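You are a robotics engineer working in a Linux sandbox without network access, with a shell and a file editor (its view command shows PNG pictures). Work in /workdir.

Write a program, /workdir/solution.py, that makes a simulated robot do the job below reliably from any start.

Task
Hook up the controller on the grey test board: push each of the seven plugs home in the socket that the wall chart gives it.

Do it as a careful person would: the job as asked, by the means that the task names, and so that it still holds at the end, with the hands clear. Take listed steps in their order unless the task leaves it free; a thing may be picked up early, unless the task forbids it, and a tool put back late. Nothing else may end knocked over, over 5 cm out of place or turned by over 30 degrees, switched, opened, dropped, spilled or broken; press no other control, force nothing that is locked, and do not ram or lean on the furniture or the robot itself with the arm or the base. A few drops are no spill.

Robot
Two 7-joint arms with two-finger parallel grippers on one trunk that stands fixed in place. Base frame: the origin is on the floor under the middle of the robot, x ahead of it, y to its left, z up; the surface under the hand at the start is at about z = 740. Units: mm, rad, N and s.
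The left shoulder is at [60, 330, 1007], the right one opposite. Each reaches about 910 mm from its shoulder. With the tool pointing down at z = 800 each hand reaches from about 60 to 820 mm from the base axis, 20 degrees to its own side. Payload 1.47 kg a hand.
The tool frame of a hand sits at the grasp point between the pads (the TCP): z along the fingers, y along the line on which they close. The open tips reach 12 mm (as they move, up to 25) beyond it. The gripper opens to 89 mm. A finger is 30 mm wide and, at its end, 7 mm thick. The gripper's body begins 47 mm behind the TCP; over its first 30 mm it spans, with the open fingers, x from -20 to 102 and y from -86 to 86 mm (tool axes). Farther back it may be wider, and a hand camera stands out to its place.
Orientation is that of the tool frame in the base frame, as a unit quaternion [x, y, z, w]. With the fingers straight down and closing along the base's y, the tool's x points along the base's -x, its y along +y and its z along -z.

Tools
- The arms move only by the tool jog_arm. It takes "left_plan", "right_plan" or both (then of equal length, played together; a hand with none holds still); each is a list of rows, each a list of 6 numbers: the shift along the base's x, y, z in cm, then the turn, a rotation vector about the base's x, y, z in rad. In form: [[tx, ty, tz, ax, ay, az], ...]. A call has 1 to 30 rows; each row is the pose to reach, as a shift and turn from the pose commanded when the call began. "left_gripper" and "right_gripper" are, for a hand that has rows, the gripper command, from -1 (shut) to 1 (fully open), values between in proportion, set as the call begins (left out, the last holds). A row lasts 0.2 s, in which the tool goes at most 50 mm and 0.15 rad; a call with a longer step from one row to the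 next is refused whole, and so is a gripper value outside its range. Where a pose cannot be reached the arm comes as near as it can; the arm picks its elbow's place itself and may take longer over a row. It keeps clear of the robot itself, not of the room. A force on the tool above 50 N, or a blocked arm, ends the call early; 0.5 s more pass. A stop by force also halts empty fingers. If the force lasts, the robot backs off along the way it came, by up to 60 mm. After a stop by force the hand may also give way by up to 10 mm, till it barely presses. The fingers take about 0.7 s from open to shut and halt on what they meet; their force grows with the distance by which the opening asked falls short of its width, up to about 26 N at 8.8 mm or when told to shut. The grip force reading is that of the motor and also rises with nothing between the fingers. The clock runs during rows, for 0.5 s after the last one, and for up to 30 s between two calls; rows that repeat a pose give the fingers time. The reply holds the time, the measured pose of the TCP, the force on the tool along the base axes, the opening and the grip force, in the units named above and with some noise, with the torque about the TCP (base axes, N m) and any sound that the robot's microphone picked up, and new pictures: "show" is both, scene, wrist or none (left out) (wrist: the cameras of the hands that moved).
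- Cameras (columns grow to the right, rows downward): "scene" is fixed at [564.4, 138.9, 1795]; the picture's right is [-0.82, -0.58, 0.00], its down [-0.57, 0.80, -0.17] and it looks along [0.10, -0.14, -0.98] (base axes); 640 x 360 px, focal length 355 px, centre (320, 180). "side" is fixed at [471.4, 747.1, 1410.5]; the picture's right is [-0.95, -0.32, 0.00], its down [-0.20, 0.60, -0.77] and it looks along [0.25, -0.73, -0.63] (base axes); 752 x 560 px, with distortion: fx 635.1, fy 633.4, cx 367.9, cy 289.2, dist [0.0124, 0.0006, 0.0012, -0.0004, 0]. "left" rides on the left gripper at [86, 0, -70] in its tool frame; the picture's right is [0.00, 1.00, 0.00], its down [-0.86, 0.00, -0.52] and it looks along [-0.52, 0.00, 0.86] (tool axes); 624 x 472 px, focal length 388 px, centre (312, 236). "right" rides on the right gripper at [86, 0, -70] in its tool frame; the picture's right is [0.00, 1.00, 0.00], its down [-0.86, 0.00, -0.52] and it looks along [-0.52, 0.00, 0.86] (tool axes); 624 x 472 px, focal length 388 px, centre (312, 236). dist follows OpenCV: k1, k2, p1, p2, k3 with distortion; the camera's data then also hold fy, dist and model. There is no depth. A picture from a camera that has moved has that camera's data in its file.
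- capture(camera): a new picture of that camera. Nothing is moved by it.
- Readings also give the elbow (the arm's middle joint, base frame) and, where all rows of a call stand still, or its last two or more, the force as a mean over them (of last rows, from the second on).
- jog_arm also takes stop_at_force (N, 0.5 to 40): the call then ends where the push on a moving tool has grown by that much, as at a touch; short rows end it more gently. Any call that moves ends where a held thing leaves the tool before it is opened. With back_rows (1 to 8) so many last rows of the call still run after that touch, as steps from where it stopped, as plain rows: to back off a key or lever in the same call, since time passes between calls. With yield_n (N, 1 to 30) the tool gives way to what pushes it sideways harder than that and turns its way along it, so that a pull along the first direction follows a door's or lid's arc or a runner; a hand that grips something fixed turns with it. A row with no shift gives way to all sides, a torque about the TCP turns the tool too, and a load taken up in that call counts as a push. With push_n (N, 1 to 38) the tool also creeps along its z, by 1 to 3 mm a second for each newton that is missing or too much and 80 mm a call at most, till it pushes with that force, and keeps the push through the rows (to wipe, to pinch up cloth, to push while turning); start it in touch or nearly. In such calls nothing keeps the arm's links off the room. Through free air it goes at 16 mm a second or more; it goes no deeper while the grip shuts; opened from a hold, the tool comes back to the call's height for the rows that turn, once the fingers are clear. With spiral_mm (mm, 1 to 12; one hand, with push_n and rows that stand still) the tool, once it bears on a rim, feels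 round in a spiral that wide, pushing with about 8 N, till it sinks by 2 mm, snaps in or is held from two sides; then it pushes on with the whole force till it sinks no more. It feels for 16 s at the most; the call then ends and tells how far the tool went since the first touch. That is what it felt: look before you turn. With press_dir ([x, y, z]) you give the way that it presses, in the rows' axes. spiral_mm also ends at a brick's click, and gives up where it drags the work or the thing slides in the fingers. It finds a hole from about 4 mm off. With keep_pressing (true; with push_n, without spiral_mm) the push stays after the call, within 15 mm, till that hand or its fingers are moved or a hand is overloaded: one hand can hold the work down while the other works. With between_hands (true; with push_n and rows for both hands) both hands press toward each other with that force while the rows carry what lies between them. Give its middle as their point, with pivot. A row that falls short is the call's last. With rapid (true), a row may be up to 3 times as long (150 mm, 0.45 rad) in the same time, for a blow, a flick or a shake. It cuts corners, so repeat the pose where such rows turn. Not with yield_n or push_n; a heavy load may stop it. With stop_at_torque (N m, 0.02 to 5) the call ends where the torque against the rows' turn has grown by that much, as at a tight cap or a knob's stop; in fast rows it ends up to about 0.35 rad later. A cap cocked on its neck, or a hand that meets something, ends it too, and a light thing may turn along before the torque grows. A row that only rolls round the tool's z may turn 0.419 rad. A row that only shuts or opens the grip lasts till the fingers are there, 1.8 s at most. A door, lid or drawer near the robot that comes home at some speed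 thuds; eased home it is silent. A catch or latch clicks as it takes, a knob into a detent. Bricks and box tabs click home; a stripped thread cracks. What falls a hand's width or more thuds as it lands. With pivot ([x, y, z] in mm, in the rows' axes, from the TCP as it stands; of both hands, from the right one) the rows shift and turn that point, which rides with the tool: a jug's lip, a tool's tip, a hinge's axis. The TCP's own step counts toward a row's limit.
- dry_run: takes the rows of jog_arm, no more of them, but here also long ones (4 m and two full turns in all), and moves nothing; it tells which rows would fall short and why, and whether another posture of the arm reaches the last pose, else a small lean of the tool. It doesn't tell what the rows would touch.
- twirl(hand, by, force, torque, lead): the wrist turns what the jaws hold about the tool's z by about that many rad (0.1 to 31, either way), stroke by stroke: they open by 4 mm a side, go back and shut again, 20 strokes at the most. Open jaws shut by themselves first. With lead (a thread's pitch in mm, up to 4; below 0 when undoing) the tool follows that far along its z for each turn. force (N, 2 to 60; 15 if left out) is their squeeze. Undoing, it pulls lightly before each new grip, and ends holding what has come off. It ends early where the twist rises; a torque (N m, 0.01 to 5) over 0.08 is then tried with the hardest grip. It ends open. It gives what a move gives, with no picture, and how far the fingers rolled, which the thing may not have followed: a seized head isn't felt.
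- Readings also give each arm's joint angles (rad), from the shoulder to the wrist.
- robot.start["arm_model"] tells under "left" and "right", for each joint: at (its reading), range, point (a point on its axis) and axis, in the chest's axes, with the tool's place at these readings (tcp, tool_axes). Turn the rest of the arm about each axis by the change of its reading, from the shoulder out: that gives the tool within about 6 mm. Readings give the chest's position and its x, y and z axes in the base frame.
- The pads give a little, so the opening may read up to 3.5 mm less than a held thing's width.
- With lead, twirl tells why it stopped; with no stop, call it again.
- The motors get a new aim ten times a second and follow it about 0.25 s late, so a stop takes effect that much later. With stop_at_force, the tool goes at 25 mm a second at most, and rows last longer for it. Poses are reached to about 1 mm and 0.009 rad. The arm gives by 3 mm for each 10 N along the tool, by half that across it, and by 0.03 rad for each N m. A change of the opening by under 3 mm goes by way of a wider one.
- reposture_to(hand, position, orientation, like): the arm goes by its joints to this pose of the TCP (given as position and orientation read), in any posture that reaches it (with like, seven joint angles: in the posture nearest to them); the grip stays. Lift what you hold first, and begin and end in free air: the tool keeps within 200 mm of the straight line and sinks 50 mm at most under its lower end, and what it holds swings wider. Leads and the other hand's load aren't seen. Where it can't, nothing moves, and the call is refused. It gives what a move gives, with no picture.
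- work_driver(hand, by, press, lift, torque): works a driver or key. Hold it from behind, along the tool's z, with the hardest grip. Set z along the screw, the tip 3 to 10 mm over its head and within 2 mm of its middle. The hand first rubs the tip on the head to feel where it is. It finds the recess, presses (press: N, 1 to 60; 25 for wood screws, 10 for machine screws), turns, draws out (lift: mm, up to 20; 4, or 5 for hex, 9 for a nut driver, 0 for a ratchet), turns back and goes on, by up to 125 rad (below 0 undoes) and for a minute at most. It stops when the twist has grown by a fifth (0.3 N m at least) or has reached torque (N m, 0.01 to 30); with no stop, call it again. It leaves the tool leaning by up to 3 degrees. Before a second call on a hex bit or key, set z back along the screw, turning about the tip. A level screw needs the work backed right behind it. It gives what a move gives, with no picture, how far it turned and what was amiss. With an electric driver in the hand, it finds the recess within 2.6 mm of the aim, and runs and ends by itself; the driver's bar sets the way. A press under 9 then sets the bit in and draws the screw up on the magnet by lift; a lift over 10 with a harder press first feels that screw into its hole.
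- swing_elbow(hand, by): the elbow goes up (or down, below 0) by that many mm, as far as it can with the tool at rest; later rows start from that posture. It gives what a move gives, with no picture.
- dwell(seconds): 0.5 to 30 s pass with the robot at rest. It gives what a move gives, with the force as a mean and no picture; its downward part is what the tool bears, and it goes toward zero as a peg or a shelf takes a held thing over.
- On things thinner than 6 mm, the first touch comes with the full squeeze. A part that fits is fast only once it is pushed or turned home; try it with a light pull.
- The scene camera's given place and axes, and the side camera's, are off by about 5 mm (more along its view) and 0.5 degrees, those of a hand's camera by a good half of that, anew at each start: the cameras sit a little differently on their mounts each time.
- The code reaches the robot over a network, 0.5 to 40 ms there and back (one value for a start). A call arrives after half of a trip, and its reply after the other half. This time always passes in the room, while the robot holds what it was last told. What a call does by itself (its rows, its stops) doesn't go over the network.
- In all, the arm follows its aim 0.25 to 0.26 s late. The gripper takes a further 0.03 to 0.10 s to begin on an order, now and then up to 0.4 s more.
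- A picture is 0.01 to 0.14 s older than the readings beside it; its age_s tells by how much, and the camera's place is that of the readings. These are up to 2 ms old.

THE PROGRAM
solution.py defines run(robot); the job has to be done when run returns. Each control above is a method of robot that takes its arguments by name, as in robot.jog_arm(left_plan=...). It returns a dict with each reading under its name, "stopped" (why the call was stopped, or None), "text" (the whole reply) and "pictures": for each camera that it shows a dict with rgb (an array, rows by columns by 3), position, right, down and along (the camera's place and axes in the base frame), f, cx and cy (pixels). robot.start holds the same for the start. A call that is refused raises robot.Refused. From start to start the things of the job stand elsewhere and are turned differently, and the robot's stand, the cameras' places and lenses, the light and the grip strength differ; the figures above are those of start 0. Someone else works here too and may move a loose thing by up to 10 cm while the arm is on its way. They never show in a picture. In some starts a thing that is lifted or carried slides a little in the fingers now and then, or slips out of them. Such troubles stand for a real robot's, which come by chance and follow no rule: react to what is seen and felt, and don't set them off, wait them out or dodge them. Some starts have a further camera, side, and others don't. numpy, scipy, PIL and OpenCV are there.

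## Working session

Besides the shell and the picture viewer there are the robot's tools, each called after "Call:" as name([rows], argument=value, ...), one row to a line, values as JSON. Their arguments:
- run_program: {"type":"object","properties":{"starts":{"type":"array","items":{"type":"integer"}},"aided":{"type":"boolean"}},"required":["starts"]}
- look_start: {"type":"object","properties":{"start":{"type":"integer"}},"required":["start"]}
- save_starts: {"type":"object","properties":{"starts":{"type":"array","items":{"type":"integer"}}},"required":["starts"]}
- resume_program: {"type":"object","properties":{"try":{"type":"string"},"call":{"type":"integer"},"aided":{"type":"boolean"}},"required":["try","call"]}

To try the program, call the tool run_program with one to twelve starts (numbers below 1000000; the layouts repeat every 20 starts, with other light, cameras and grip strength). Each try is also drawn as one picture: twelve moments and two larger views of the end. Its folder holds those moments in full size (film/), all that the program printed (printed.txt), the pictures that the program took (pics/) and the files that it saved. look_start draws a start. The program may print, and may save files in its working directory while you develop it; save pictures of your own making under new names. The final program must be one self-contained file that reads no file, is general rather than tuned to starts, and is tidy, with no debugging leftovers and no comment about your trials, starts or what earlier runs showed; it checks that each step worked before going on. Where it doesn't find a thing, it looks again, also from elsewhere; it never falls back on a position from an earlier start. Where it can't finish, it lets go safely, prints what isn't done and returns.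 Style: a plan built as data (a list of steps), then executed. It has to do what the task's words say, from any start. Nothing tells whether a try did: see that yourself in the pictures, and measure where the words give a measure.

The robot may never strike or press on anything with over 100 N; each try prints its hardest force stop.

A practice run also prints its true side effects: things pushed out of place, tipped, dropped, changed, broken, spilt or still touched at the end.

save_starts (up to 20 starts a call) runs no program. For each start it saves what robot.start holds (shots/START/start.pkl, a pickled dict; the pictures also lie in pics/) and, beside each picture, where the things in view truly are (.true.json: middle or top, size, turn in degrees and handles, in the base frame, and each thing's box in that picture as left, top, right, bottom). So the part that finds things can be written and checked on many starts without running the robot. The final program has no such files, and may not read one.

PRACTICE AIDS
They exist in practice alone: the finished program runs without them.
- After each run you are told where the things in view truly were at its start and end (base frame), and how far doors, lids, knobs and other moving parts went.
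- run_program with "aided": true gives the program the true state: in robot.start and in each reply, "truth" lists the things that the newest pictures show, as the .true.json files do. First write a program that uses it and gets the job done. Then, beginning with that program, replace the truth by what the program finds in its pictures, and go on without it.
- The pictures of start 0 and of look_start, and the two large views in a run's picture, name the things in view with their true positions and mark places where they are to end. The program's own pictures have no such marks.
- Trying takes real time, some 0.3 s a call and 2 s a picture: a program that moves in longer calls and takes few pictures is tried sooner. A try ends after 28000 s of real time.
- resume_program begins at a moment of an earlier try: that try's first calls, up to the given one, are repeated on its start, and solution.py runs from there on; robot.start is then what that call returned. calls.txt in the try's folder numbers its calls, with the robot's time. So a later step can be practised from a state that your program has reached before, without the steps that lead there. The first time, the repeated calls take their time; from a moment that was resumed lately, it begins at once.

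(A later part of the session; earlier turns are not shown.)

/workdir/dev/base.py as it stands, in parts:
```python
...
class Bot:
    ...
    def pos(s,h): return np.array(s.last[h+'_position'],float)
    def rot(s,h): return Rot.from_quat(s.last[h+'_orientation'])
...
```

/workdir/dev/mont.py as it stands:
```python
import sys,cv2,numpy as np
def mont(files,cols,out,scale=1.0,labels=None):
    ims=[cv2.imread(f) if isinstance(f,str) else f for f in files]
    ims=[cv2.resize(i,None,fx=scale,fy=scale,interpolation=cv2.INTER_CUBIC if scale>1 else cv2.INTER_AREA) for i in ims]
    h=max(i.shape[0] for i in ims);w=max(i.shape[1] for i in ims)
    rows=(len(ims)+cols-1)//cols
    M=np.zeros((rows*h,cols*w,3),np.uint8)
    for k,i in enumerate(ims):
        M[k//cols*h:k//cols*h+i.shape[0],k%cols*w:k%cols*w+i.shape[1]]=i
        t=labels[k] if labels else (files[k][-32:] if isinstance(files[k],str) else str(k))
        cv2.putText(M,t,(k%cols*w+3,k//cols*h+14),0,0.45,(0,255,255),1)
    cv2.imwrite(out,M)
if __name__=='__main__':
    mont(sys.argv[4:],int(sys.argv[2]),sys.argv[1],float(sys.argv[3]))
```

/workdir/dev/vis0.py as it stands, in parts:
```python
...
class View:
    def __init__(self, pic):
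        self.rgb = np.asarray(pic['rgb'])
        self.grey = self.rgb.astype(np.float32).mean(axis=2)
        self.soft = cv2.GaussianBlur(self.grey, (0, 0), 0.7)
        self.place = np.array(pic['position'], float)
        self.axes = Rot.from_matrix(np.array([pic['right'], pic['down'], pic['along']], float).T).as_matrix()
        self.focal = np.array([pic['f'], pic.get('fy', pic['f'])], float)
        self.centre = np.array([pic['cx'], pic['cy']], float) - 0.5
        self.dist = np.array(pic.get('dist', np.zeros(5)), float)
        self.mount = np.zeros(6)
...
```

View /workdir/dev/m1.png

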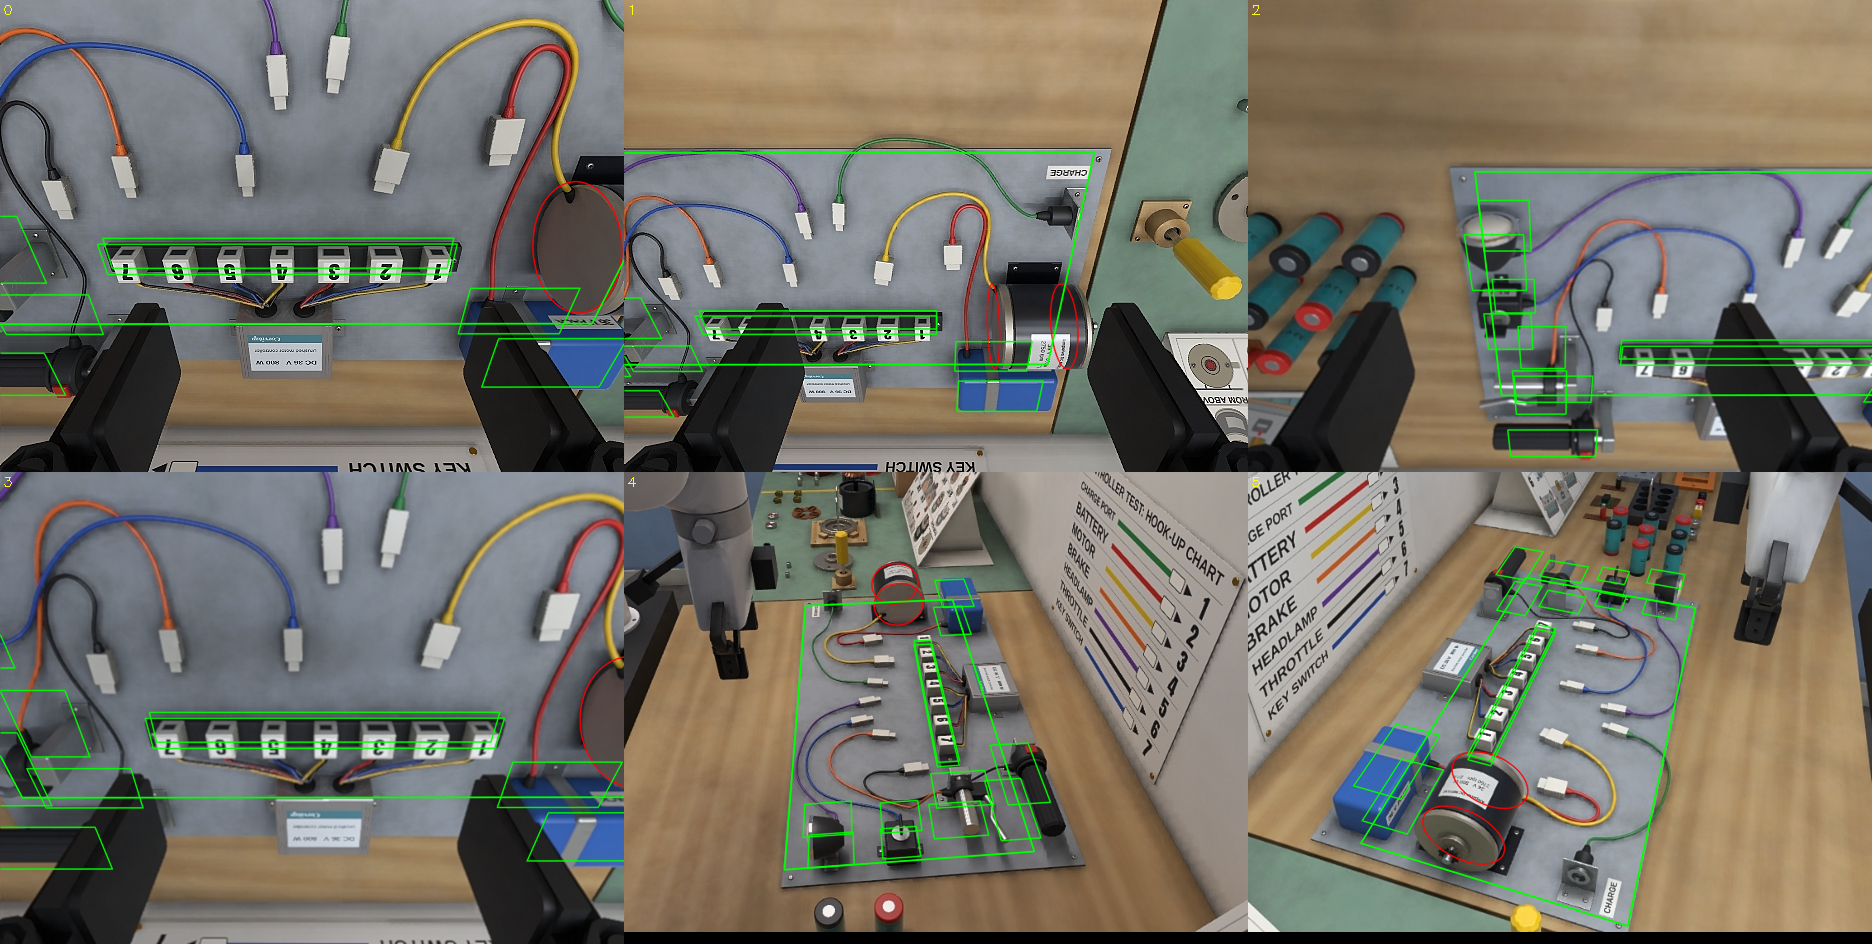

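```bash
mkdir -p /workdir/src; cd /workdir; cat > src/a_head.py <<'E'
"""Hook up the controller on the test board: seven plugs into the sockets that the wall chart names.

The hand cameras are calibrated on the row of sockets, the chart is read from the wall, and a plan
(a list of steps) is built from what lies on the board.  Every step looks before it moves and checks
its result; when one fails, the board is looked at again and the rest of the plan is built anew.
Units are mm, rad, N and s.  The rail frame has its origin in the mouth of the middle socket, x into
the sockets, y along the row towards socket 1, z up.  A plug's frame has its origin in the middle of
the plug and x towards its nose.
"""
from collections import namedtuple
from itertools import permutations, product

import cv2
import numpy as np
from scipy.ndimage import map_coordinates
from scipy.optimize import least_squares, minimize
from scipy.spatial.transform import Rotation as Rot

# ---------------------------------------------------------------- the parts

Lead = namedtuple("Lead", "hue width height thickness length anchor heading")
LEADS = {  # hue in degrees; plug body; cable; where and which way it leaves its device (rail frame)
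    "green": Lead(128, 14, 12, 4.4, 290, (-165, 266), -90),
    "red": Lead(4, 22, 14, 6.0, 270, (56, 200), 180),
    "yellow": Lead(51, 22, 14, 6.0, 250, (-65, 227), -135),
    "orange": Lead(28, 14, 12, 4.4, 330, (-13, -248), 180),
    "purple": Lead(-82, 14, 12, 4.4, 330, (-158, -277), 90),
    "black": Lead(None, 17, 12, 4.4, 290, (86, -204), 135),
    "blue": Lead(-142, 14, 12, 4.4, 310, (-75, -268), 90),
}
PLUG_REAR, PLUG_SHOULDER, PLUG_TIP = -19.0, 9.0, 19.0
SOCKET_SIZES = [(14, 12), (22, 14), (22, 14), (14, 12), (14, 12), (17, 12), (14, 12)]
SOCKET_PITCH = 46.0
MOUTH_HEIGHT = 20.0  # over the board
BENCH_HEIGHT = 740.0  # nominal; the board's height is felt
FREE_AREA = ((-228, -12), (-262, 228))  # of the board, in the rail frame
MOTOR_AXIS, MOTOR_RADIUS, MOTOR_FACE = (-30.0, 34.0), 50.0, 232.0

# ---------------------------------------------------------------- geometry


def turn(yaw):
    return Rot.from_rotvec([0.0, 0.0, yaw])


def wrap(angle):
    return (angle + np.pi) % (2 * np.pi) - np.pi


class Frame:
    """A position and an orientation in the base frame."""

    def __init__(self, pos, rot):
        self.pos = np.array(pos, float)
        self.rot = rot if isinstance(rot, Rot) else turn(rot)
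        self.axes = self.rot.as_matrix()
        self.yaw = float(np.arctan2(self.axes[1, 0], self.axes[0, 0]))

    def world(self, points):
        return np.asarray(points, float) @ self.axes.T + self.pos

    def local(self, points):
        return (np.asarray(points, float) - self.pos) @ self.axes

    def times(self, other):
        return Frame(self.world(other.pos), self.rot * other.rot)

    def inverse(self):
        return Frame(self.local([0, 0, 0]), self.rot.inv())

    def shifted(self, offset):
        return Frame(self.pos + offset, self.rot)


def grid(*axes):
    return np.stack(np.meshgrid(*axes, indexing="ij"), -1).reshape(-1, len(axes))


def socket_y(number):
    return (4 - number) * SOCKET_PITCH


E
cat > src/b_view.py <<'E'
# ---------------------------------------------------------------- pictures


class View:
    """A picture with its camera; `mount` corrects the camera's given place and axes."""

    def __init__(self, picture, mount=None):
        self.rgb = np.asarray(picture["rgb"], np.float32)
        self.relief = cv2.GaussianBlur(self.rgb.mean(axis=2), (0, 0), 0.7)
        axes = np.array([picture["right"], picture["down"], picture["along"]], float).T
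        self.given = Frame(picture["position"], Rot.from_matrix(axes))
        self.focal = np.array([picture["f"], picture.get("fy", picture["f"])], float)
        self.centre = np.array([picture["cx"], picture["cy"]], float) - 0.5
        self.dist = np.array(picture.get("dist", np.zeros(5)), float)
        self.clear = np.ones(self.relief.shape, np.uint8)
        self.camera = self.given
        if mount is not None:
            self.remount(mount)

    def remount(self, mount):
        self.camera = self.given.times(Frame(mount[:3], Rot.from_rotvec(mount[3:6])))

    def project(self, points):
        local = self.camera.local(points)
        depth = np.maximum(local[..., 2], 1.0)
        x, y = local[..., 0] / depth, local[..., 1] / depth
        if self.dist.any():
            k1, k2, p1, p2, k3 = self.dist
            r2 = np.minimum(x * x + y * y, 4.0)
            gain = 1 + r2 * (k1 + r2 * (k2 + r2 * k3))
            x, y = (x * gain + 2 * p1 * x * y + p2 * (r2 + 2 * x * x),
                    y * gain + 2 * p2 * x * y + p1 * (r2 + 2 * y * y))
        return np.stack([x, y], -1) * self.focal + self.centre

    def hide_fingers(self, tool, gap):
        tip = finger_tip(gap) + 3
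        for side in (-1, 1):
            inner = gap / 2 - 1
            blade = grid([-17, 17], side * np.array([inner, inner + 13]), [tip])
            root = grid([-17, 20], side * np.array([inner, inner + 32]), [tip - 45])
            link = grid([-17, 20], side * np.array([inner, 90]), [-60])
            for part in (np.vstack([blade, root]), np.vstack([root, link])):
                hull = cv2.convexHull(np.int32(self.project(tool.world(part))))
                cv2.fillConvexPoly(self.clear, hull, 0)

    def resample(self, image, points):
        """The image at a 2D array of points, and where it shows them."""
        u, v = np.moveaxis(self.project(points).astype(np.float32), -1, 0)
        return (cv2.remap(image, u, v, cv2.INTER_LINEAR, borderMode=cv2.BORDER_REPLICATE),
                cv2.remap(self.clear, u, v, cv2.INTER_NEAREST) > 0)


def finger_tip(gap):
    """How far the finger tips reach beyond the TCP."""
    return float(np.interp(gap, [0, 20, 38, 60, 89], [25.2, 25.2, 24.5, 21.0, 12.0]))


def lookup(image, uv, order=1):
    return map_coordinates(image, [uv[..., 1], uv[..., 0]], order=order, mode="constant")


def edge(start, end, bright_side, count, trim=1.5):
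    """Rows of (point, direction, way to the bright side) along a straight edge."""
    start, end = np.array(start, float), np.array(end, float)
    along = (end - start) / np.linalg.norm(end - start)
    points = np.linspace(start + trim * along, end - trim * along, count)
    return np.hstack([points, np.tile(along, (count, 1)), np.tile(bright_side, (count, 1))])


Match = namedtuple("Match", "points pixels normals visible")


def match_edges(view, edges, frame, reach):
    """Looks across each model edge, up to `reach` pixels, for the step from dark to bright."""
    points = frame.world(edges[:, :3])
    uv = view.project(points)
    along = view.project(points + 0.5 * edges[:, 3:6] @ frame.axes.T) - uv
    along /= np.linalg.norm(along, axis=1, keepdims=True) + 1e-9
    normals = np.stack([-along[:, 1], along[:, 0]], 1)
    inward = view.project(points + 0.5 * edges[:, 6:9] @ frame.axes.T) - uv
    normals *= np.where((inward * normals).sum(1) < 0, -1, 1)[:, None]
    steps = np.arange(-reach - 1, reach + 1.01, 0.5)
    line = uv[:, None] + steps[None, :, None] * normals[:, None]
    profile = np.mean([lookup(view.relief, line + k * along[:, None]) for k in (-1, 0, 1)], axis=0)
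    slope, steps = profile[:, 2:] - profile[:, :-2], steps[1:-1]
    best = (slope * np.exp(-0.5 * (steps / reach) ** 2))[:, 1:-1].argmax(1) + 1
    row = np.arange(len(best))
    before, peak, after = (slope[row, best + k] for k in (-1, 0, 1))
    offset = steps[best] + 0.25 * (before - after) / np.minimum(before - 2 * peak + after, -1e-6)
    visible = (lookup(view.clear, line[:, 0], 0) > 0) & (lookup(view.clear, line[:, -1], 0) > 0)
    good = visible & (peak >= before) & (peak >= after) & (peak > 0.04 * profile[row, best + 1] + 1.5)
    return Match(edges[good, :3], (uv + offset[:, None] * normals)[good], normals[good], int(visible.sum()))


def misfit(view, match, frame):
    return ((view.project(frame.world(match.points)) - match.pixels) * match.normals).sum(1)


def share_fitting(view, match, frame, pixels=1.0):
    return float((np.abs(misfit(view, match, frame)) < pixels).sum() / max(match.visible, 12))


def fit_edges(views, edges_of, frame_of, guess, sigma, reaches):
    """Fits the parameters of `frame_of` to the views.  Returns them and the share of edges that fit."""
    guess, sigma = np.array(guess, float), np.array(sigma, float)
    scaled = np.zeros(len(guess))
    for reach in reaches:
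        frame = frame_of(guess + sigma * scaled)
        matches = [match_edges(view, edges_of(view, frame), frame, reach) for view in views]

        def residuals(values):
            trial = frame_of(guess + sigma * values)
            errors = np.concatenate([misfit(v, m, trial) for v, m in zip(views, matches)])
            soft = reach / 4
            return np.concatenate([np.sign(errors) * soft * np.sqrt(np.log1p((errors / soft) ** 2)), values])

        scaled = least_squares(residuals, scaled, max_nfev=8).x
    values = guess + sigma * scaled
    frame = frame_of(values)
    return values, min(share_fitting(v, m, frame, reaches[-1] / 2) for v, m in zip(views, matches))


# ---------------------------------------------------------------- the row of sockets


def socket_edges(number):
    width, height = SOCKET_SIZES[number - 1]
    y, low, high, depth = socket_y(number), -10.0, 11.2, 25.7
    side, mouth_y, mouth_z = width / 2 + 2.87, width / 2 - 1.76, height / 2 - 1.83
    parts = [edge((0, y - side, low), (0, y + side, low), (0, 0, 1), 7),
             edge((depth, y - side, high), (depth, y + side, high), (-1, 0, 0), 7)]
    for s in (-1, 1):
        parts += [edge((0, y - mouth_y, s * mouth_z), (0, y + mouth_y, s * mouth_z), (0, 0, s), 5),
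                  edge((0, y + s * mouth_y, -mouth_z), (0, y + s * mouth_y, mouth_z), (0, s, 0), 3),
                  edge((0, y + s * side, low), (0, y + s * side, high), (0, -s, 0), 7),
                  edge((0, y + s * side, high), (depth, y + s * side, high), (0, -s, 0), 7)]
    return np.vstack(parts)


RAIL_EDGES = np.vstack([socket_edges(number) for number in range(1, 8)])


def guess_rails(view, count=3, step=2.0):
    """Places where seven bright socket tops alternate with dark gaps, the likeliest first."""
    xs, ys = np.arange(400, 900, step), np.arange(-480, 480, step)
    level = BENCH_HEIGHT + 4 + MOUTH_HEIGHT
    image, seen = view.resample(np.log(view.relief + 12), grid(xs, ys, [level + 11]).reshape(len(xs), -1, 3))
    image = cv2.GaussianBlur(image, (0, 0), 1.0)

    def moved(yaw, y):
        dx, dy, _ = turn(yaw).apply([8, y, 0]) / step
        return cv2.warpAffine(image, np.float32([[1, 0, dy], [0, 1, dx]]), image.shape[::-1],
                              flags=cv2.INTER_LINEAR | cv2.WARP_INVERSE_MAP, borderMode=cv2.BORDER_REPLICATE)

    yaws, scores = np.radians(np.arange(-30, 30.1, 1.5)), []
    for yaw in yaws:
        gaps = [moved(yaw, socket_y(n + 0.5)) for n in range(8)]
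        contrast = np.array([(moved(yaw, socket_y(n) - 7) + moved(yaw, socket_y(n) + 7)) / 2
                             - np.maximum(gaps[n - 1], gaps[n]) for n in range(1, 8)])
        scores.append(np.clip(contrast, -0.3, 0.8).mean(0) + 0.2 * contrast.mean(0))
    best, which = np.where(seen, np.max(scores, axis=0), -9), np.argmax(scores, axis=0)
    guesses = []
    for _ in range(count):
        i, j = np.unravel_index(best.argmax(), best.shape)
        guesses.append(Frame([xs[i], ys[j], level], yaws[which[i, j]]))
        best[max(i - 4, 0):i + 5, max(j - 10, 0):j + 11] = -9
    return guesses


def find_rail(view):
    """The rail in a hand's picture of the whole row, or None."""
    fits = []
    for guess in guess_rails(view):
        for back in (-6, 0, 6):
            fits.append(fit_edges([view], lambda *_: RAIL_EDGES, lambda p: Frame(p[:3], p[3]),
                                  [*guess.world([back, 0, 0]), guess.yaw], [8, 8, 3, 0.05], (7, 5, 3, 2)))
    values, share = max(fits, key=lambda fit: fit[1])
    rail = Frame(values[:3], values[3])
    shares = [share_fitting(view, match_edges(view, socket_edges(n), rail, 2), rail) for n in range(1, 8)]
    return rail if share > 0.5 and min(shares) > 0.25 else None


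def calibrate(views, rail, mouth_height=None):
    """The rail and the camera's mounting error that explain all views, and the share that fits."""
    def frame_of(values):
        for view in views:
            view.remount(values[4:])
        return Frame(values[:3], values[3])

    height, doubt = (rail.pos[2], 4) if mouth_height is None else (mouth_height, 0.02)
    values, share = fit_edges(views, lambda *_: RAIL_EDGES, frame_of, [*rail.pos[:2], height, rail.yaw] + [0] * 6,
                              [5, 5, doubt, 0.03] + [3] * 3 + [0.005] * 3, (12, 9, 6, 4, 3, 2.5))
    return Frame(values[:3], values[3]), values[4:], share


E
cat > src/c_plug.py <<'E'
# ---------------------------------------------------------------- plugs and leads on the board


def colour_parts(log_rgb):
    """Brightness, hue (degrees), saturation and warmth of log colours taken against a grey."""
    red, green, blue = np.moveaxis(log_rgb, -1, 0)
    x, y = red - (green + blue) / 2, 0.866 * (green - blue)
    return (red + green + blue) / 3, np.degrees(np.arctan2(y, x)), np.hypot(x, y), red - blue


def colour_masks(log_rgb):
    brightness, hue, saturation, _ = colour_parts(log_rgb)
    masks = {}
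    for name, lead in LEADS.items():
        if lead.hue is None:
            masks[name] = (brightness < -0.7) & (saturation < 0.2)
        else:
            near = 11 if 0 <= lead.hue < 60 else 25
            masks[name] = (saturation > 0.27) & (np.abs((hue - lead.hue + 180) % 360 - 180) < near)
    return masks


def plug_boxes(name):
    lead = LEADS[name]
    w, h, r = lead.width / 2 - 0.2, lead.height / 2 - 0.2, lead.thickness / 2 + 2
    return [np.array([(PLUG_REAR + 0.2, -w, -h), (PLUG_SHOULDER - 0.2, w, h)]),
            np.array([(PLUG_SHOULDER - 0.2, NOSE[0] - w, NOSE[1] - h), (PLUG_TIP - 0.2, w - NOSE[0], h - NOSE[1])]),
            np.array([(PLUG_REAR - 14, -r, -r), (PLUG_REAR + 0.2, r, r)])]


NOSE = [2.6, 2.6]


def plug_outline(name, view, plug):
    """The edges of body and nose that stand against the background in this view."""
    boxes, eye, parts = plug_boxes(name), plug.local(view.camera.pos), []
    for box, others in ((boxes[0], boxes[1:]), (boxes[1], boxes[::2])):
        for axis, ends in product(range(3), product((0, 1), repeat=2)):
            across = [a for a in range(3) if a != axis]
            facing = [(eye[a] > box[1, a]) if e else (eye[a] < box[0, a]) for a, e in zip(across, ends)]
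            if facing[0] == facing[1]:
                continue
            start, end, inward = box[0].copy(), box[1].copy(), np.zeros(3)
            for a, e in zip(across, ends):
                start[a] = end[a] = box[e, a]
                inward[a] = 1 - 2 * e
            rows = edge(start, end, inward, max(2, int((end - start)[axis] / 1.5)), 1.0)
            rays = rows[:, :3] - 0.7 * inward - eye
            rays[np.abs(rays) < 1e-6] = 1e-6
            for other in others:
                cuts = np.sort([(corner - eye) / rays for corner in other], axis=0)
                rows, rays = (a[cuts[0].max(1) > cuts[1].min(1)] for a in (rows, rays))
            parts.append(rows)
    return np.vstack(parts)


class Chart:
    pass


class TopView:
    """A hand's picture redrawn as a map of the board, with what is plug and what is lead."""

    def __init__(self, view, rail, xs, ys):
        self.camera, self.rail = view.camera, rail
        self.corner, self.step, self.level = np.array([xs[0], ys[0]]), xs[1] - xs[0], 8 - MOUTH_HEIGHT
        self.cells = grid(xs, ys, [self.level]).reshape(len(xs), len(ys), 3)
        rgb, seen = view.resample(cv2.GaussianBlur(view.rgb, (0, 0), 0.7), rail.world(self.cells))
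        self.clear = seen.astype(np.uint8)
        (x0, x1), (y0, y1) = FREE_AREA
        free = seen & np.outer((xs > x0) & (xs < x1), (ys > y0) & (ys < y1))
        colours = self.against_board(np.log(rgb + 10), free if free.sum() > 500 else np.ones_like(free))
        brightness, _, saturation, warmth = colour_parts(colours)
        self.masks = {name: (mask & seen).astype(np.float32) for name, mask in colour_masks(colours).items()}
        self.leads = sum(self.masks.values()) > 0
        pale = np.clip((0.3 - saturation) / 0.1, 0, 1) * np.clip((brightness + 0.9) / 0.3, 0, 1)
        white = (np.clip(brightness, -0.05, 0.5) + 3.0 * np.clip(warmth, -0.03, 0.12)) * pale
        self.white = np.clip(white / 0.45, 0, 1) * seen
        self.relief = cv2.GaussianBlur(40 + 150 * white, (0, 0), 0.7)

    def against_board(self, log_rgb, free):
        board = overall = np.median(log_rgb[free], axis=0)
        size, small = free.shape[::-1], tuple(max(2, int(n * self.step / 4)) for n in free.shape[::-1])

        def spread(image):
            coarse = cv2.GaussianBlur(cv2.resize(image, small, interpolation=cv2.INTER_AREA), (0, 0), 3.5)
            return cv2.resize(coarse, size)

        for _ in range(2):
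            brightness, _, saturation, warmth = colour_parts(log_rgb - board)
            bare = (free & (saturation < 0.07) & (warmth < 0.05) & (np.abs(brightness + 0.1) < 0.35)).astype(np.float32)
            board = (spread(log_rgb * bare[..., None]) + 0.01 * overall) / (spread(bare)[..., None] + 0.01)
        return log_rgb - board

    def project(self, points):
        eye, points = self.rail.local(self.camera.pos), self.rail.local(points)
        scale = (self.level - eye[2]) / (points[..., 2:] - eye[2])
        return ((eye[:2] + scale * (points[..., :2] - eye[:2]) - self.corner) / self.step)[..., ::-1]

    def at(self, image, points):
        return lookup(image, self.project(points), 0)

    def find_plug(self, name):
        """The loose plug whose lead has this colour, as a Frame, and how well it fits; or (None, 0)."""
        lead, stride = LEADS[name], max(1, round(2 / self.step))
        half = lead.width / 2
        lying = lead.height / 2 - MOUTH_HEIGHT
        spots = cv2.GaussianBlur(self.white, (0, 0), 3 / self.step) > 0.3
        spots &= cv2.dilate(self.masks[name], np.ones((int(56 / self.step),) * 2)) > 0
        spots &= (self.cells[..., 0] < -12) & (self.cells[..., 0] > FREE_AREA[0][0] - 25)
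        spots = self.cells[::stride, ::stride][spots[::stride, ::stride]]
        if not len(spots):
            return None, 0.0
        eye = self.rail.local(self.camera.pos)
        spots = self.rail.world(eye + (spots - eye) * (lying - eye[2]) / (self.level - eye[2]))
        top = lead.height / 2
        body = np.vstack([grid(np.linspace(-17, 7, 6), [2 - half, 0, half - 2], [top]),
                          grid([13, 17], [5 - half, half - 5], [top - 3])])
        ring = np.vstack([grid(np.linspace(-16, 16, 5), [-half - 6, half + 6], [0]), grid([26], [-4, 4], [0])])
        boot = grid([-23, -26, -29, -33], [-1.2, 1.2], [1])
        best = (0.0, None)
        for yaw in np.radians(np.arange(-180, 180, 7.5)):
            def mean(image, points):
                return self.at(image, spots[:, None] + turn(yaw).apply(points)).mean(1)

            score = (mean(self.white, body) - 0.6 * mean(self.white, ring)) * (0.15 + mean(self.masks[name], boot))
            if score.max() > best[0]:
                best = (score.max(), [*spots[score.argmax()], yaw])
        if best[0] < 0.25:
            return None, 0.0
        values, share = fit_edges([self], lambda view, frame: plug_outline(name, view, frame),
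                                  lambda p: Frame(p[:3], p[3]), best[1], [3, 3, 0.01, 0.15],
                                  [r / self.step for r in (4, 2.5, 1.8)])
        plug = Frame(values[:3], wrap(values[3]))
        if share < 0.35 or self.at(self.masks[name], plug.world(boot)).mean() < 0.25:
            return None, 0.0
        return plug, share * best[0]


E
cat > dev/load.py <<'E'
import sys,pickle,time,json,glob
sys.path.insert(0,'/workdir/dev')
from mont import mont
exec(compile(''.join(open(f).read() for f in sorted(glob.glob('/workdir/src/*.py'))),'src','exec'))
np.set_printoptions(precision=2,suppress=True,linewidth=200)
def handview(r,h,mount=None):
    v=View(r['pictures'][h],mount); v.hide_fingers(Frame(r[h+'_position'],Rot.from_quat(r[h+'_orientation'])),r[h+'_finger_gap']); return v
E
cat > dev/t5.py <<'E'
exec(open('/workdir/dev/load.py').read())
ims=[]
for st,Y in ((0,40),(3,140),(6,-60)):
  data=pickle.load(open(f'runs/003_start{st}/views.pkl','rb'))
  T={t['name'].split()[0]:t for t in json.load(open(f'shots/{st}/pics/000_scene.true.json'))['things'] if 'plug' in t['name']}
  for hand in ('left','right'):
    V=[handview(r,h) for h,r in data if h==hand]
    t=time.time(); rail=find_rail(V[0]); t1=time.time()
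    rail,mount,share=calibrate(V[:4],rail,764); t2=time.time()
    print(st,hand,rail.pos,round(np.degrees(rail.yaw),2),mount[:3],np.degrees(mount[3:]),round(share,2),round(t1-t,1),round(t2-t1,1))
    for k,step in ((0,1.0),(1,0.5)):
        t=time.time()
        top=TopView(V[k],rail,np.arange(-260,10,step),np.arange(-300,280,step)); o=''
        for n in LEADS:
            p,q=top.find_plug(n)
            if p: o+=f" {n} {(p.pos-T[n]['centre'])[:2].round(1)} {np.degrees(p.yaw)-90-T[n]['yaw']:.0f} q{q:.2f};"
        print('   ',k,o,round(time.time()-t,1))
        if st==0: ims.append(cv2.resize(np.uint8(np.dstack([top.white*255,top.white*255+~top.clear.astype(bool)*60,np.maximum(top.white,top.leads)*255]))[::-1,::-1],(580,270)))
    if st==0: im=np.uint8(V[1].rgb[:,:,::-1]*(0.5+0.5*V[1].clear[...,None])+40*(1-V[1].clear[...,None])); ims.append(im[200:,20:600])
mont(ims,3,'dev/m1.png')
E
python3 dev/t5.py
```

```text
0 left [698.02  40.18 764.  ] -0.15 [-2.16 -0.1  -2.16] [-0.4  -0.31  0.18] 0.89 3.8 0.6
    0  green [-0.2  0.2] 0 q0.91; red [0.7 0.4] -0 q0.83; yellow [0.4 0.1] 0 q0.86; orange [-0.9 -0.1] -1 q0.89; purple [-0.7 -0.1] 0 q0.86; black [-1.2 -0.1] -1 q0.80; blue [-0.3 -0.3] -2 q0.61; 2.3
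    1  yellow [0.7 0.1] 0 q1.01; blue [-0.3 -0.2] -1 q0.95; 2.3
0 right [698.19  39.62 764.  ] -0.3 [0.55 0.42 1.42] [-0.19 -0.21  0.13] 0.76 3.2 0.7
    0  green [ 0.3 -0.4] 0 q0.52; red [ 1.5 -0. ] -0 q0.72; yellow [ 1.  -0.3] -0 q0.75; orange [-0.7 -0.5] -2 q0.83; purple [-0.2 -0.1] 1 q0.72; black [-1.  -0.6] -1 q0.81; blue [-0.2 -0.4] 1 q0.80; 1.7
    1  orange [-1.  -0.5] -1 q0.98; black [-1.3 -0.3] -1 q0.80; blue [-0.6 -0.7] 0 q0.56; 1.5
3 left [697.6  140.54 764.  ] -0.17 [ 2.16  0.23 -3.03] [-0.05 -0.42  0.24] 0.87 2.9 0.8
    0  green [-0.7  1.2] -0 q0.82; red [-0.1  0.3] 0 q0.89; yellow [0.3 0.6] 0 q0.62; orange [-1.3  1.5] -1 q0.97; purple [1.3 0.6] -0 q0.58; black [-1.2  0.4] -2 q0.71; blue [-1.1  0.6] -2 q0.56; 2.3
    1  red [-0.1  0.5] 0 q0.98; yellow [0.3 0.7] -0 q1.02; black [ -7.7 342.8] 8 q0.17; 1.4
3 right [698.82 141.05 764.  ] -0.3 [ 0.19  2.69 -0.51] [ 0.43 -0.22  0.23] 0.82 3.1 1.0
    0  green [1.  1.6] 0 q0.48; red [1.5 1. ] -0 q0.88; yellow [1.7 1.2] -0 q0.65; orange [-0.3  2. ] -1 q0.63; purple [0.6 1.4] 0 q0.86; black [-0.2  1. ] -1 q0.66; blue [0.  1.5] -1 q0.82; 1.8
    1  green [0.7 1.7] 0 q0.76; yellow [1.6 1.2] -1 q0.82; orange [-0.3  2.1] -1 q0.64; purple [0.3 1.6] 1 q0.63; black [-0.4  1. ] -1 q0.57; blue [0.1 1.5] 0 q0.82; 2.3
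6 left [697.98 -59.34 764.  ] -0.03 [ 2.95  0.75 -1.94] [ 0.22  0.27 -0.16] 0.44 3.3 0.9
    0  green [-0.7  0.8] 0 q0.70; red [-0.4  1.3] 0 q0.87; yellow [-0.7  0.8] 0 q0.67; orange [-0.6  0.1] -0 q0.88; purple [-0.8 -0.3] -0 q0.83; black [-0.   0.8] -0 q0.68; blue [-0.5  0.1] -1 q0.71; 2.2
    1  purple [ 0.1 -0.7] 0 q1.00; 1.5
6 right [698.71 -59.32 764.  ] 0.15 [-0.7   1.88 -0.33] [-0.3  -0.02 -0.17] 0.81 3.3 1.1
    0  green [0.4 0.4] 0 q0.41; red [0.5 0.5] 1 q0.96; yellow [0.1 0.2] -0 q0.66; orange [0.5 0.5] -0 q0.89; purple [ 0.1 -0. ] 0 q1.00; black [1.4 0.9] -1 q0.52; blue [0.7 0.2] -1 q0.72; 2.7
    1  orange [0.3 0.6] 0 q0.94; purple [-0.1  0.1] 1 q0.47; black [1.1 1.1] 1 q0.59; blue [0.5 0.7] -0 q0.59; 2.7
```

View /workdir/dev/m1.png

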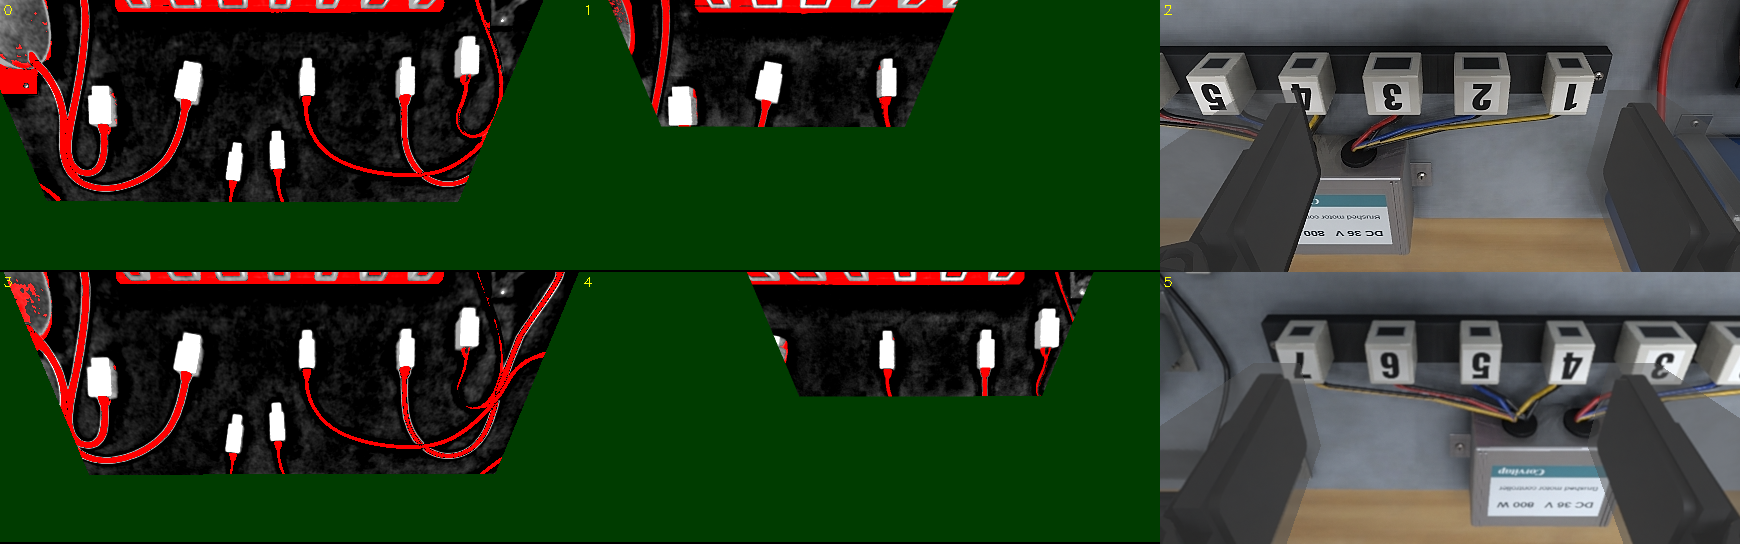

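```bash
cd /workdir; cat > dev/t6.py <<'E'
exec(open('/workdir/dev/load.py').read())
data=pickle.load(open(f'runs/003_start0/views.pkl','rb'))
V=[handview(r,h) for h,r in data if h=='left']
rail,mount,share=calibrate(V[:8],find_rail(V[0]),764)
def vw(f):
    p=json.load(open(f+'.json')); p['rgb']=cv2.imread(f+'.png')[:,:,::-1]; return View(p,mount)
ims=[]
for f,n in (('002_start0/pics/007_left','yellow'),('002_start0/pics/013_left','yellow'),('002_start0/pics/011_left','yellow'),('002_start0/pics/016_left','blue'),('004_start0/pics/056_left','blue'),('004_start0/pics/025_left','blue')):
    v=vw('runs/'+f); top=TopView(v,rail,np.arange(-200,10,.5),np.arange(-100,200,.5)); p,q=top.find_plug(n)
    a=np.arange(-36,24,.1); b=np.arange(-15,15,.1)
    im,_=v.resample(v.rgb,p.world(grid(b,a,[LEADS[n].height/2-3])[:,[1,0,2]]).reshape(len(b),len(a),3)); im=np.uint8(im[:,:,::-1]).copy()
    im[::10,::10]=(0,0,255); im[::50,::2]=(0,0,255); im[::2,10::50]=(0,0,255)
    ims.append(im)
mont(ims,3,'dev/m1.png')
ims=[cv2.resize(np.uint8(np.clip(cv2.imread(f'runs/004_start0/pics/{k}_left.png')[255:455,255:385]*1.6,0,255)),None,fx=2.4,fy=2.4,interpolation=cv2.INTER_CUBIC) for k in ('020','025','029','113','118','121')]
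mont(ims,6,'dev/m2.png')
E
python3 dev/t6.py
```

```text
(no output)
```

View /workdir/dev/m1.png

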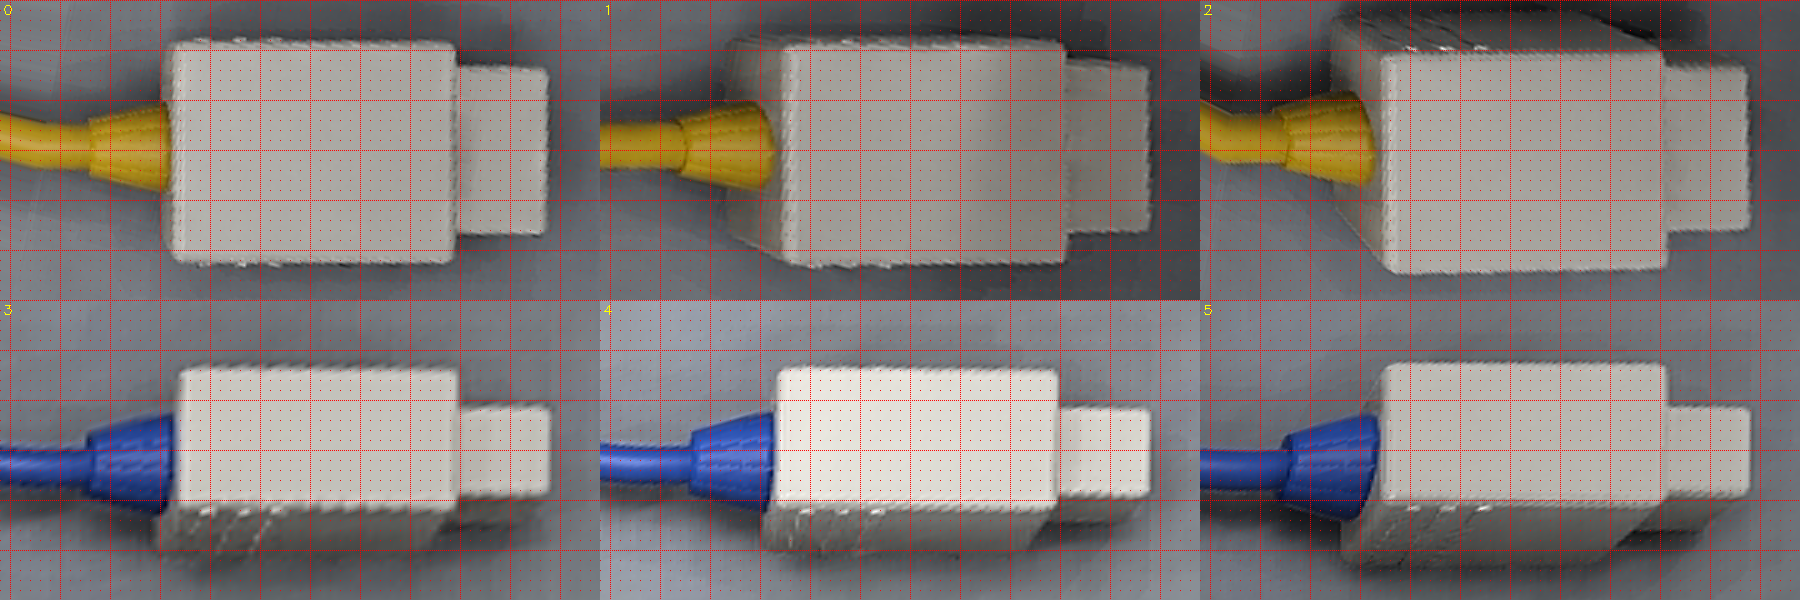

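View /workdir/dev/m2.png

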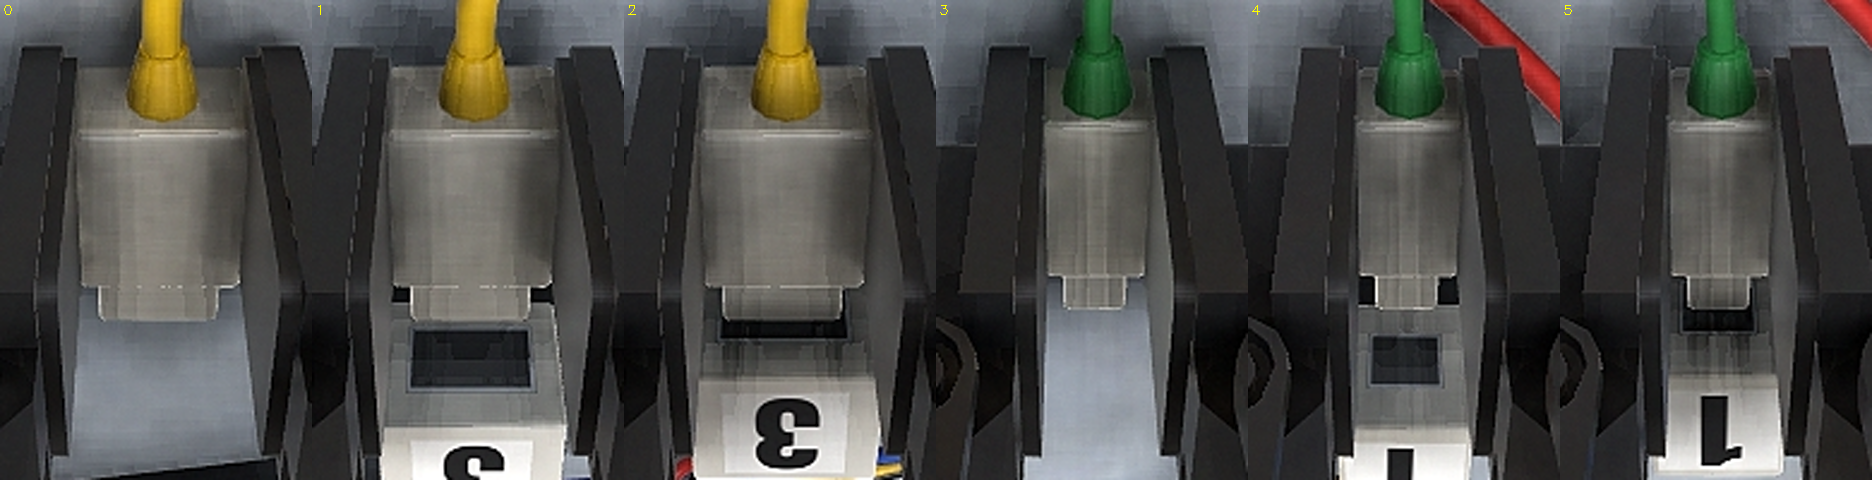

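```bash
cd /workdir; python3 - <<'E'
import re
s=open('src/c_plug.py').read()
s=s.replace('''np.array([(PLUG_SHOULDER - 0.2, NOSE[0] - w, NOSE[1] - h), (PLUG_TIP - 0.2, w - NOSE[0], h - NOSE[1])]),''','''np.array([(PLUG_SHOULDER - 0.2, 2.45 - w, 2.45 - h), (PLUG_TIP - 0.2, w - 2.45, h - 2.45)]),''')
s=s.replace('''NOSE = [2.6, 2.6]


''','').replace('''class Chart:
    pass


''','')
s=s.replace('''        spots &= (self.cells[..., 0] < -12) & (self.cells[..., 0] > FREE_AREA[0][0] - 25)
''','''        x, y = self.cells[..., 0], self.cells[..., 1]
        spots &= (x < -12) & (x > FREE_AREA[0][0] - 25) & ((y < MOTOR_FACE - 8) | (x < MOTOR_AXIS[0] - MOTOR_RADIUS))
''')
s+='''def held_outline(name):
    """The edges of a held plug that show from behind: nose and shoulders, and the flanks at the pads."""
    (_, _, _), (shoulder, w, h) = plug_boxes(name)[0]
    (_, _, _), (tip, nose_w, nose_h) = plug_boxes(name)[1]
    parts = [edge((tip, -nose_w, nose_h), (tip, nose_w, nose_h), (-1, 0, 0), 8, 1.0)]
    for s in (-1, 1):
        parts += [edge((shoulder + 4, s * nose_w, nose_h), (tip, s * nose_w, nose_h), (0, -s, 0), 5, 0.8),
                  edge((shoulder, s * (nose_w + 0.6), h), (shoulder, s * w, h), (-1, 0, 0), 2, 0.6)]
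    return np.vstack(parts)


# ---------------------------------------------------------------- the wall chart


def read_chart(view, rail):
    """Socket number for each lead, from the order of the coloured bars on the chart; or None."""
    ys, zs = np.arange(-260.0, 260.0), np.arange(20.0, 460.0)
    rgb, seen = view.resample(view.rgb, rail.world(grid([WALL], ys, zs)).reshape(len(ys), len(zs), 3))
    if seen.sum() < 1000:
        return None
    colours = np.log(cv2.GaussianBlur(rgb, (0, 0), 0.8) + 10)
    masks = colour_masks(colours - np.median(colours[seen], axis=0))
    bars = np.array([cv2.blur((mask & seen).astype(np.float32), (5, 70)) for mask in masks.values()])
    column = bars[:, bars.max(2).min(0).argmax()]
    if column.max(1).min() < 0.75:
        return None
    heights = np.array([np.median(zs[bar > 0.9 * bar.max()]) for bar in column])
    spacing = np.diff(np.sort(heights))
    if spacing.min() < 10 or np.ptp(spacing) > 0.35 * spacing.mean():
        return None
    sockets = {list(masks)[index]: row + 1 for row, index in enumerate(np.argsort(-heights))}
    fitting = all(SOCKET_SIZES[n - 1] == (LEADS[name].width, LEADS[name].height) for name, n in sockets.items())
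    return sockets if fitting else None


'''
open('src/c_plug.py','w').write(s)
s=open('src/b_view.py').read()
s=s.replace("inner = gap / 2 - 1\n","inner = gap / 2 - 3\n").replace("inner + 13","inner + 15").replace("inner + 32","inner + 34")
open('src/b_view.py','w').write(s)
s=open('src/a_head.py').read()
s=s.replace("MOTOR_AXIS,","WALL = 240.0  # behind the sockets\nMOTOR_AXIS,")
open('src/a_head.py','w').write(s)
E
cat > dev/t7.py <<'E'
exec(open('/workdir/dev/load.py').read())
ims=[]
for st,Y in ((0,40),(3,140),(6,-60)):
  data=pickle.load(open(f'runs/003_start{st}/views.pkl','rb'))
  for hand in ('left','right'):
    V=[handview(r,h) for h,r in data if h==hand]; rail=Frame([698,Y,764],0.)
    print(read_chart(V[8],rail))
  ys, zs = np.arange(260.0, -260.0,-1), np.arange(460.0, 0.0,-1)
  s=pickle.load(open(f'shots/{st}/start.pkl','rb'))
  for v in (V[8],View(s['pictures']['side']))[:2 if st==0 else 0]:
    rgb, seen = v.resample(v.rgb, rail.world(grid([WALL], ys, zs)).reshape(len(ys), len(zs), 3)); ims.append(np.uint8(rgb.transpose(1,0,2)[:,:,::-1]))
mont(ims,2,'dev/m1.png')
E
python3 dev/t7.py
```

```text
{'green': 1, 'red': 2, 'yellow': 3, 'orange': 4, 'purple': 5, 'black': 6, 'blue': 7}
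{'green': 1, 'red': 2, 'yellow': 3, 'orange': 4, 'purple': 5, 'black': 6, 'blue': 7}
{'green': 1, 'red': 2, 'yellow': 3, 'orange': 4, 'purple': 5, 'black': 6, 'blue': 7}
{'green': 1, 'red': 2, 'yellow': 3, 'orange': 4, 'purple': 5, 'black': 6, 'blue': 7}
{'green': 1, 'red': 2, 'yellow': 3, 'orange': 4, 'purple': 5, 'black': 6, 'blue': 7}
{'green': 1, 'red': 2, 'yellow': 3, 'orange': 4, 'purple': 5, 'black': 6, 'blue': 7}
```

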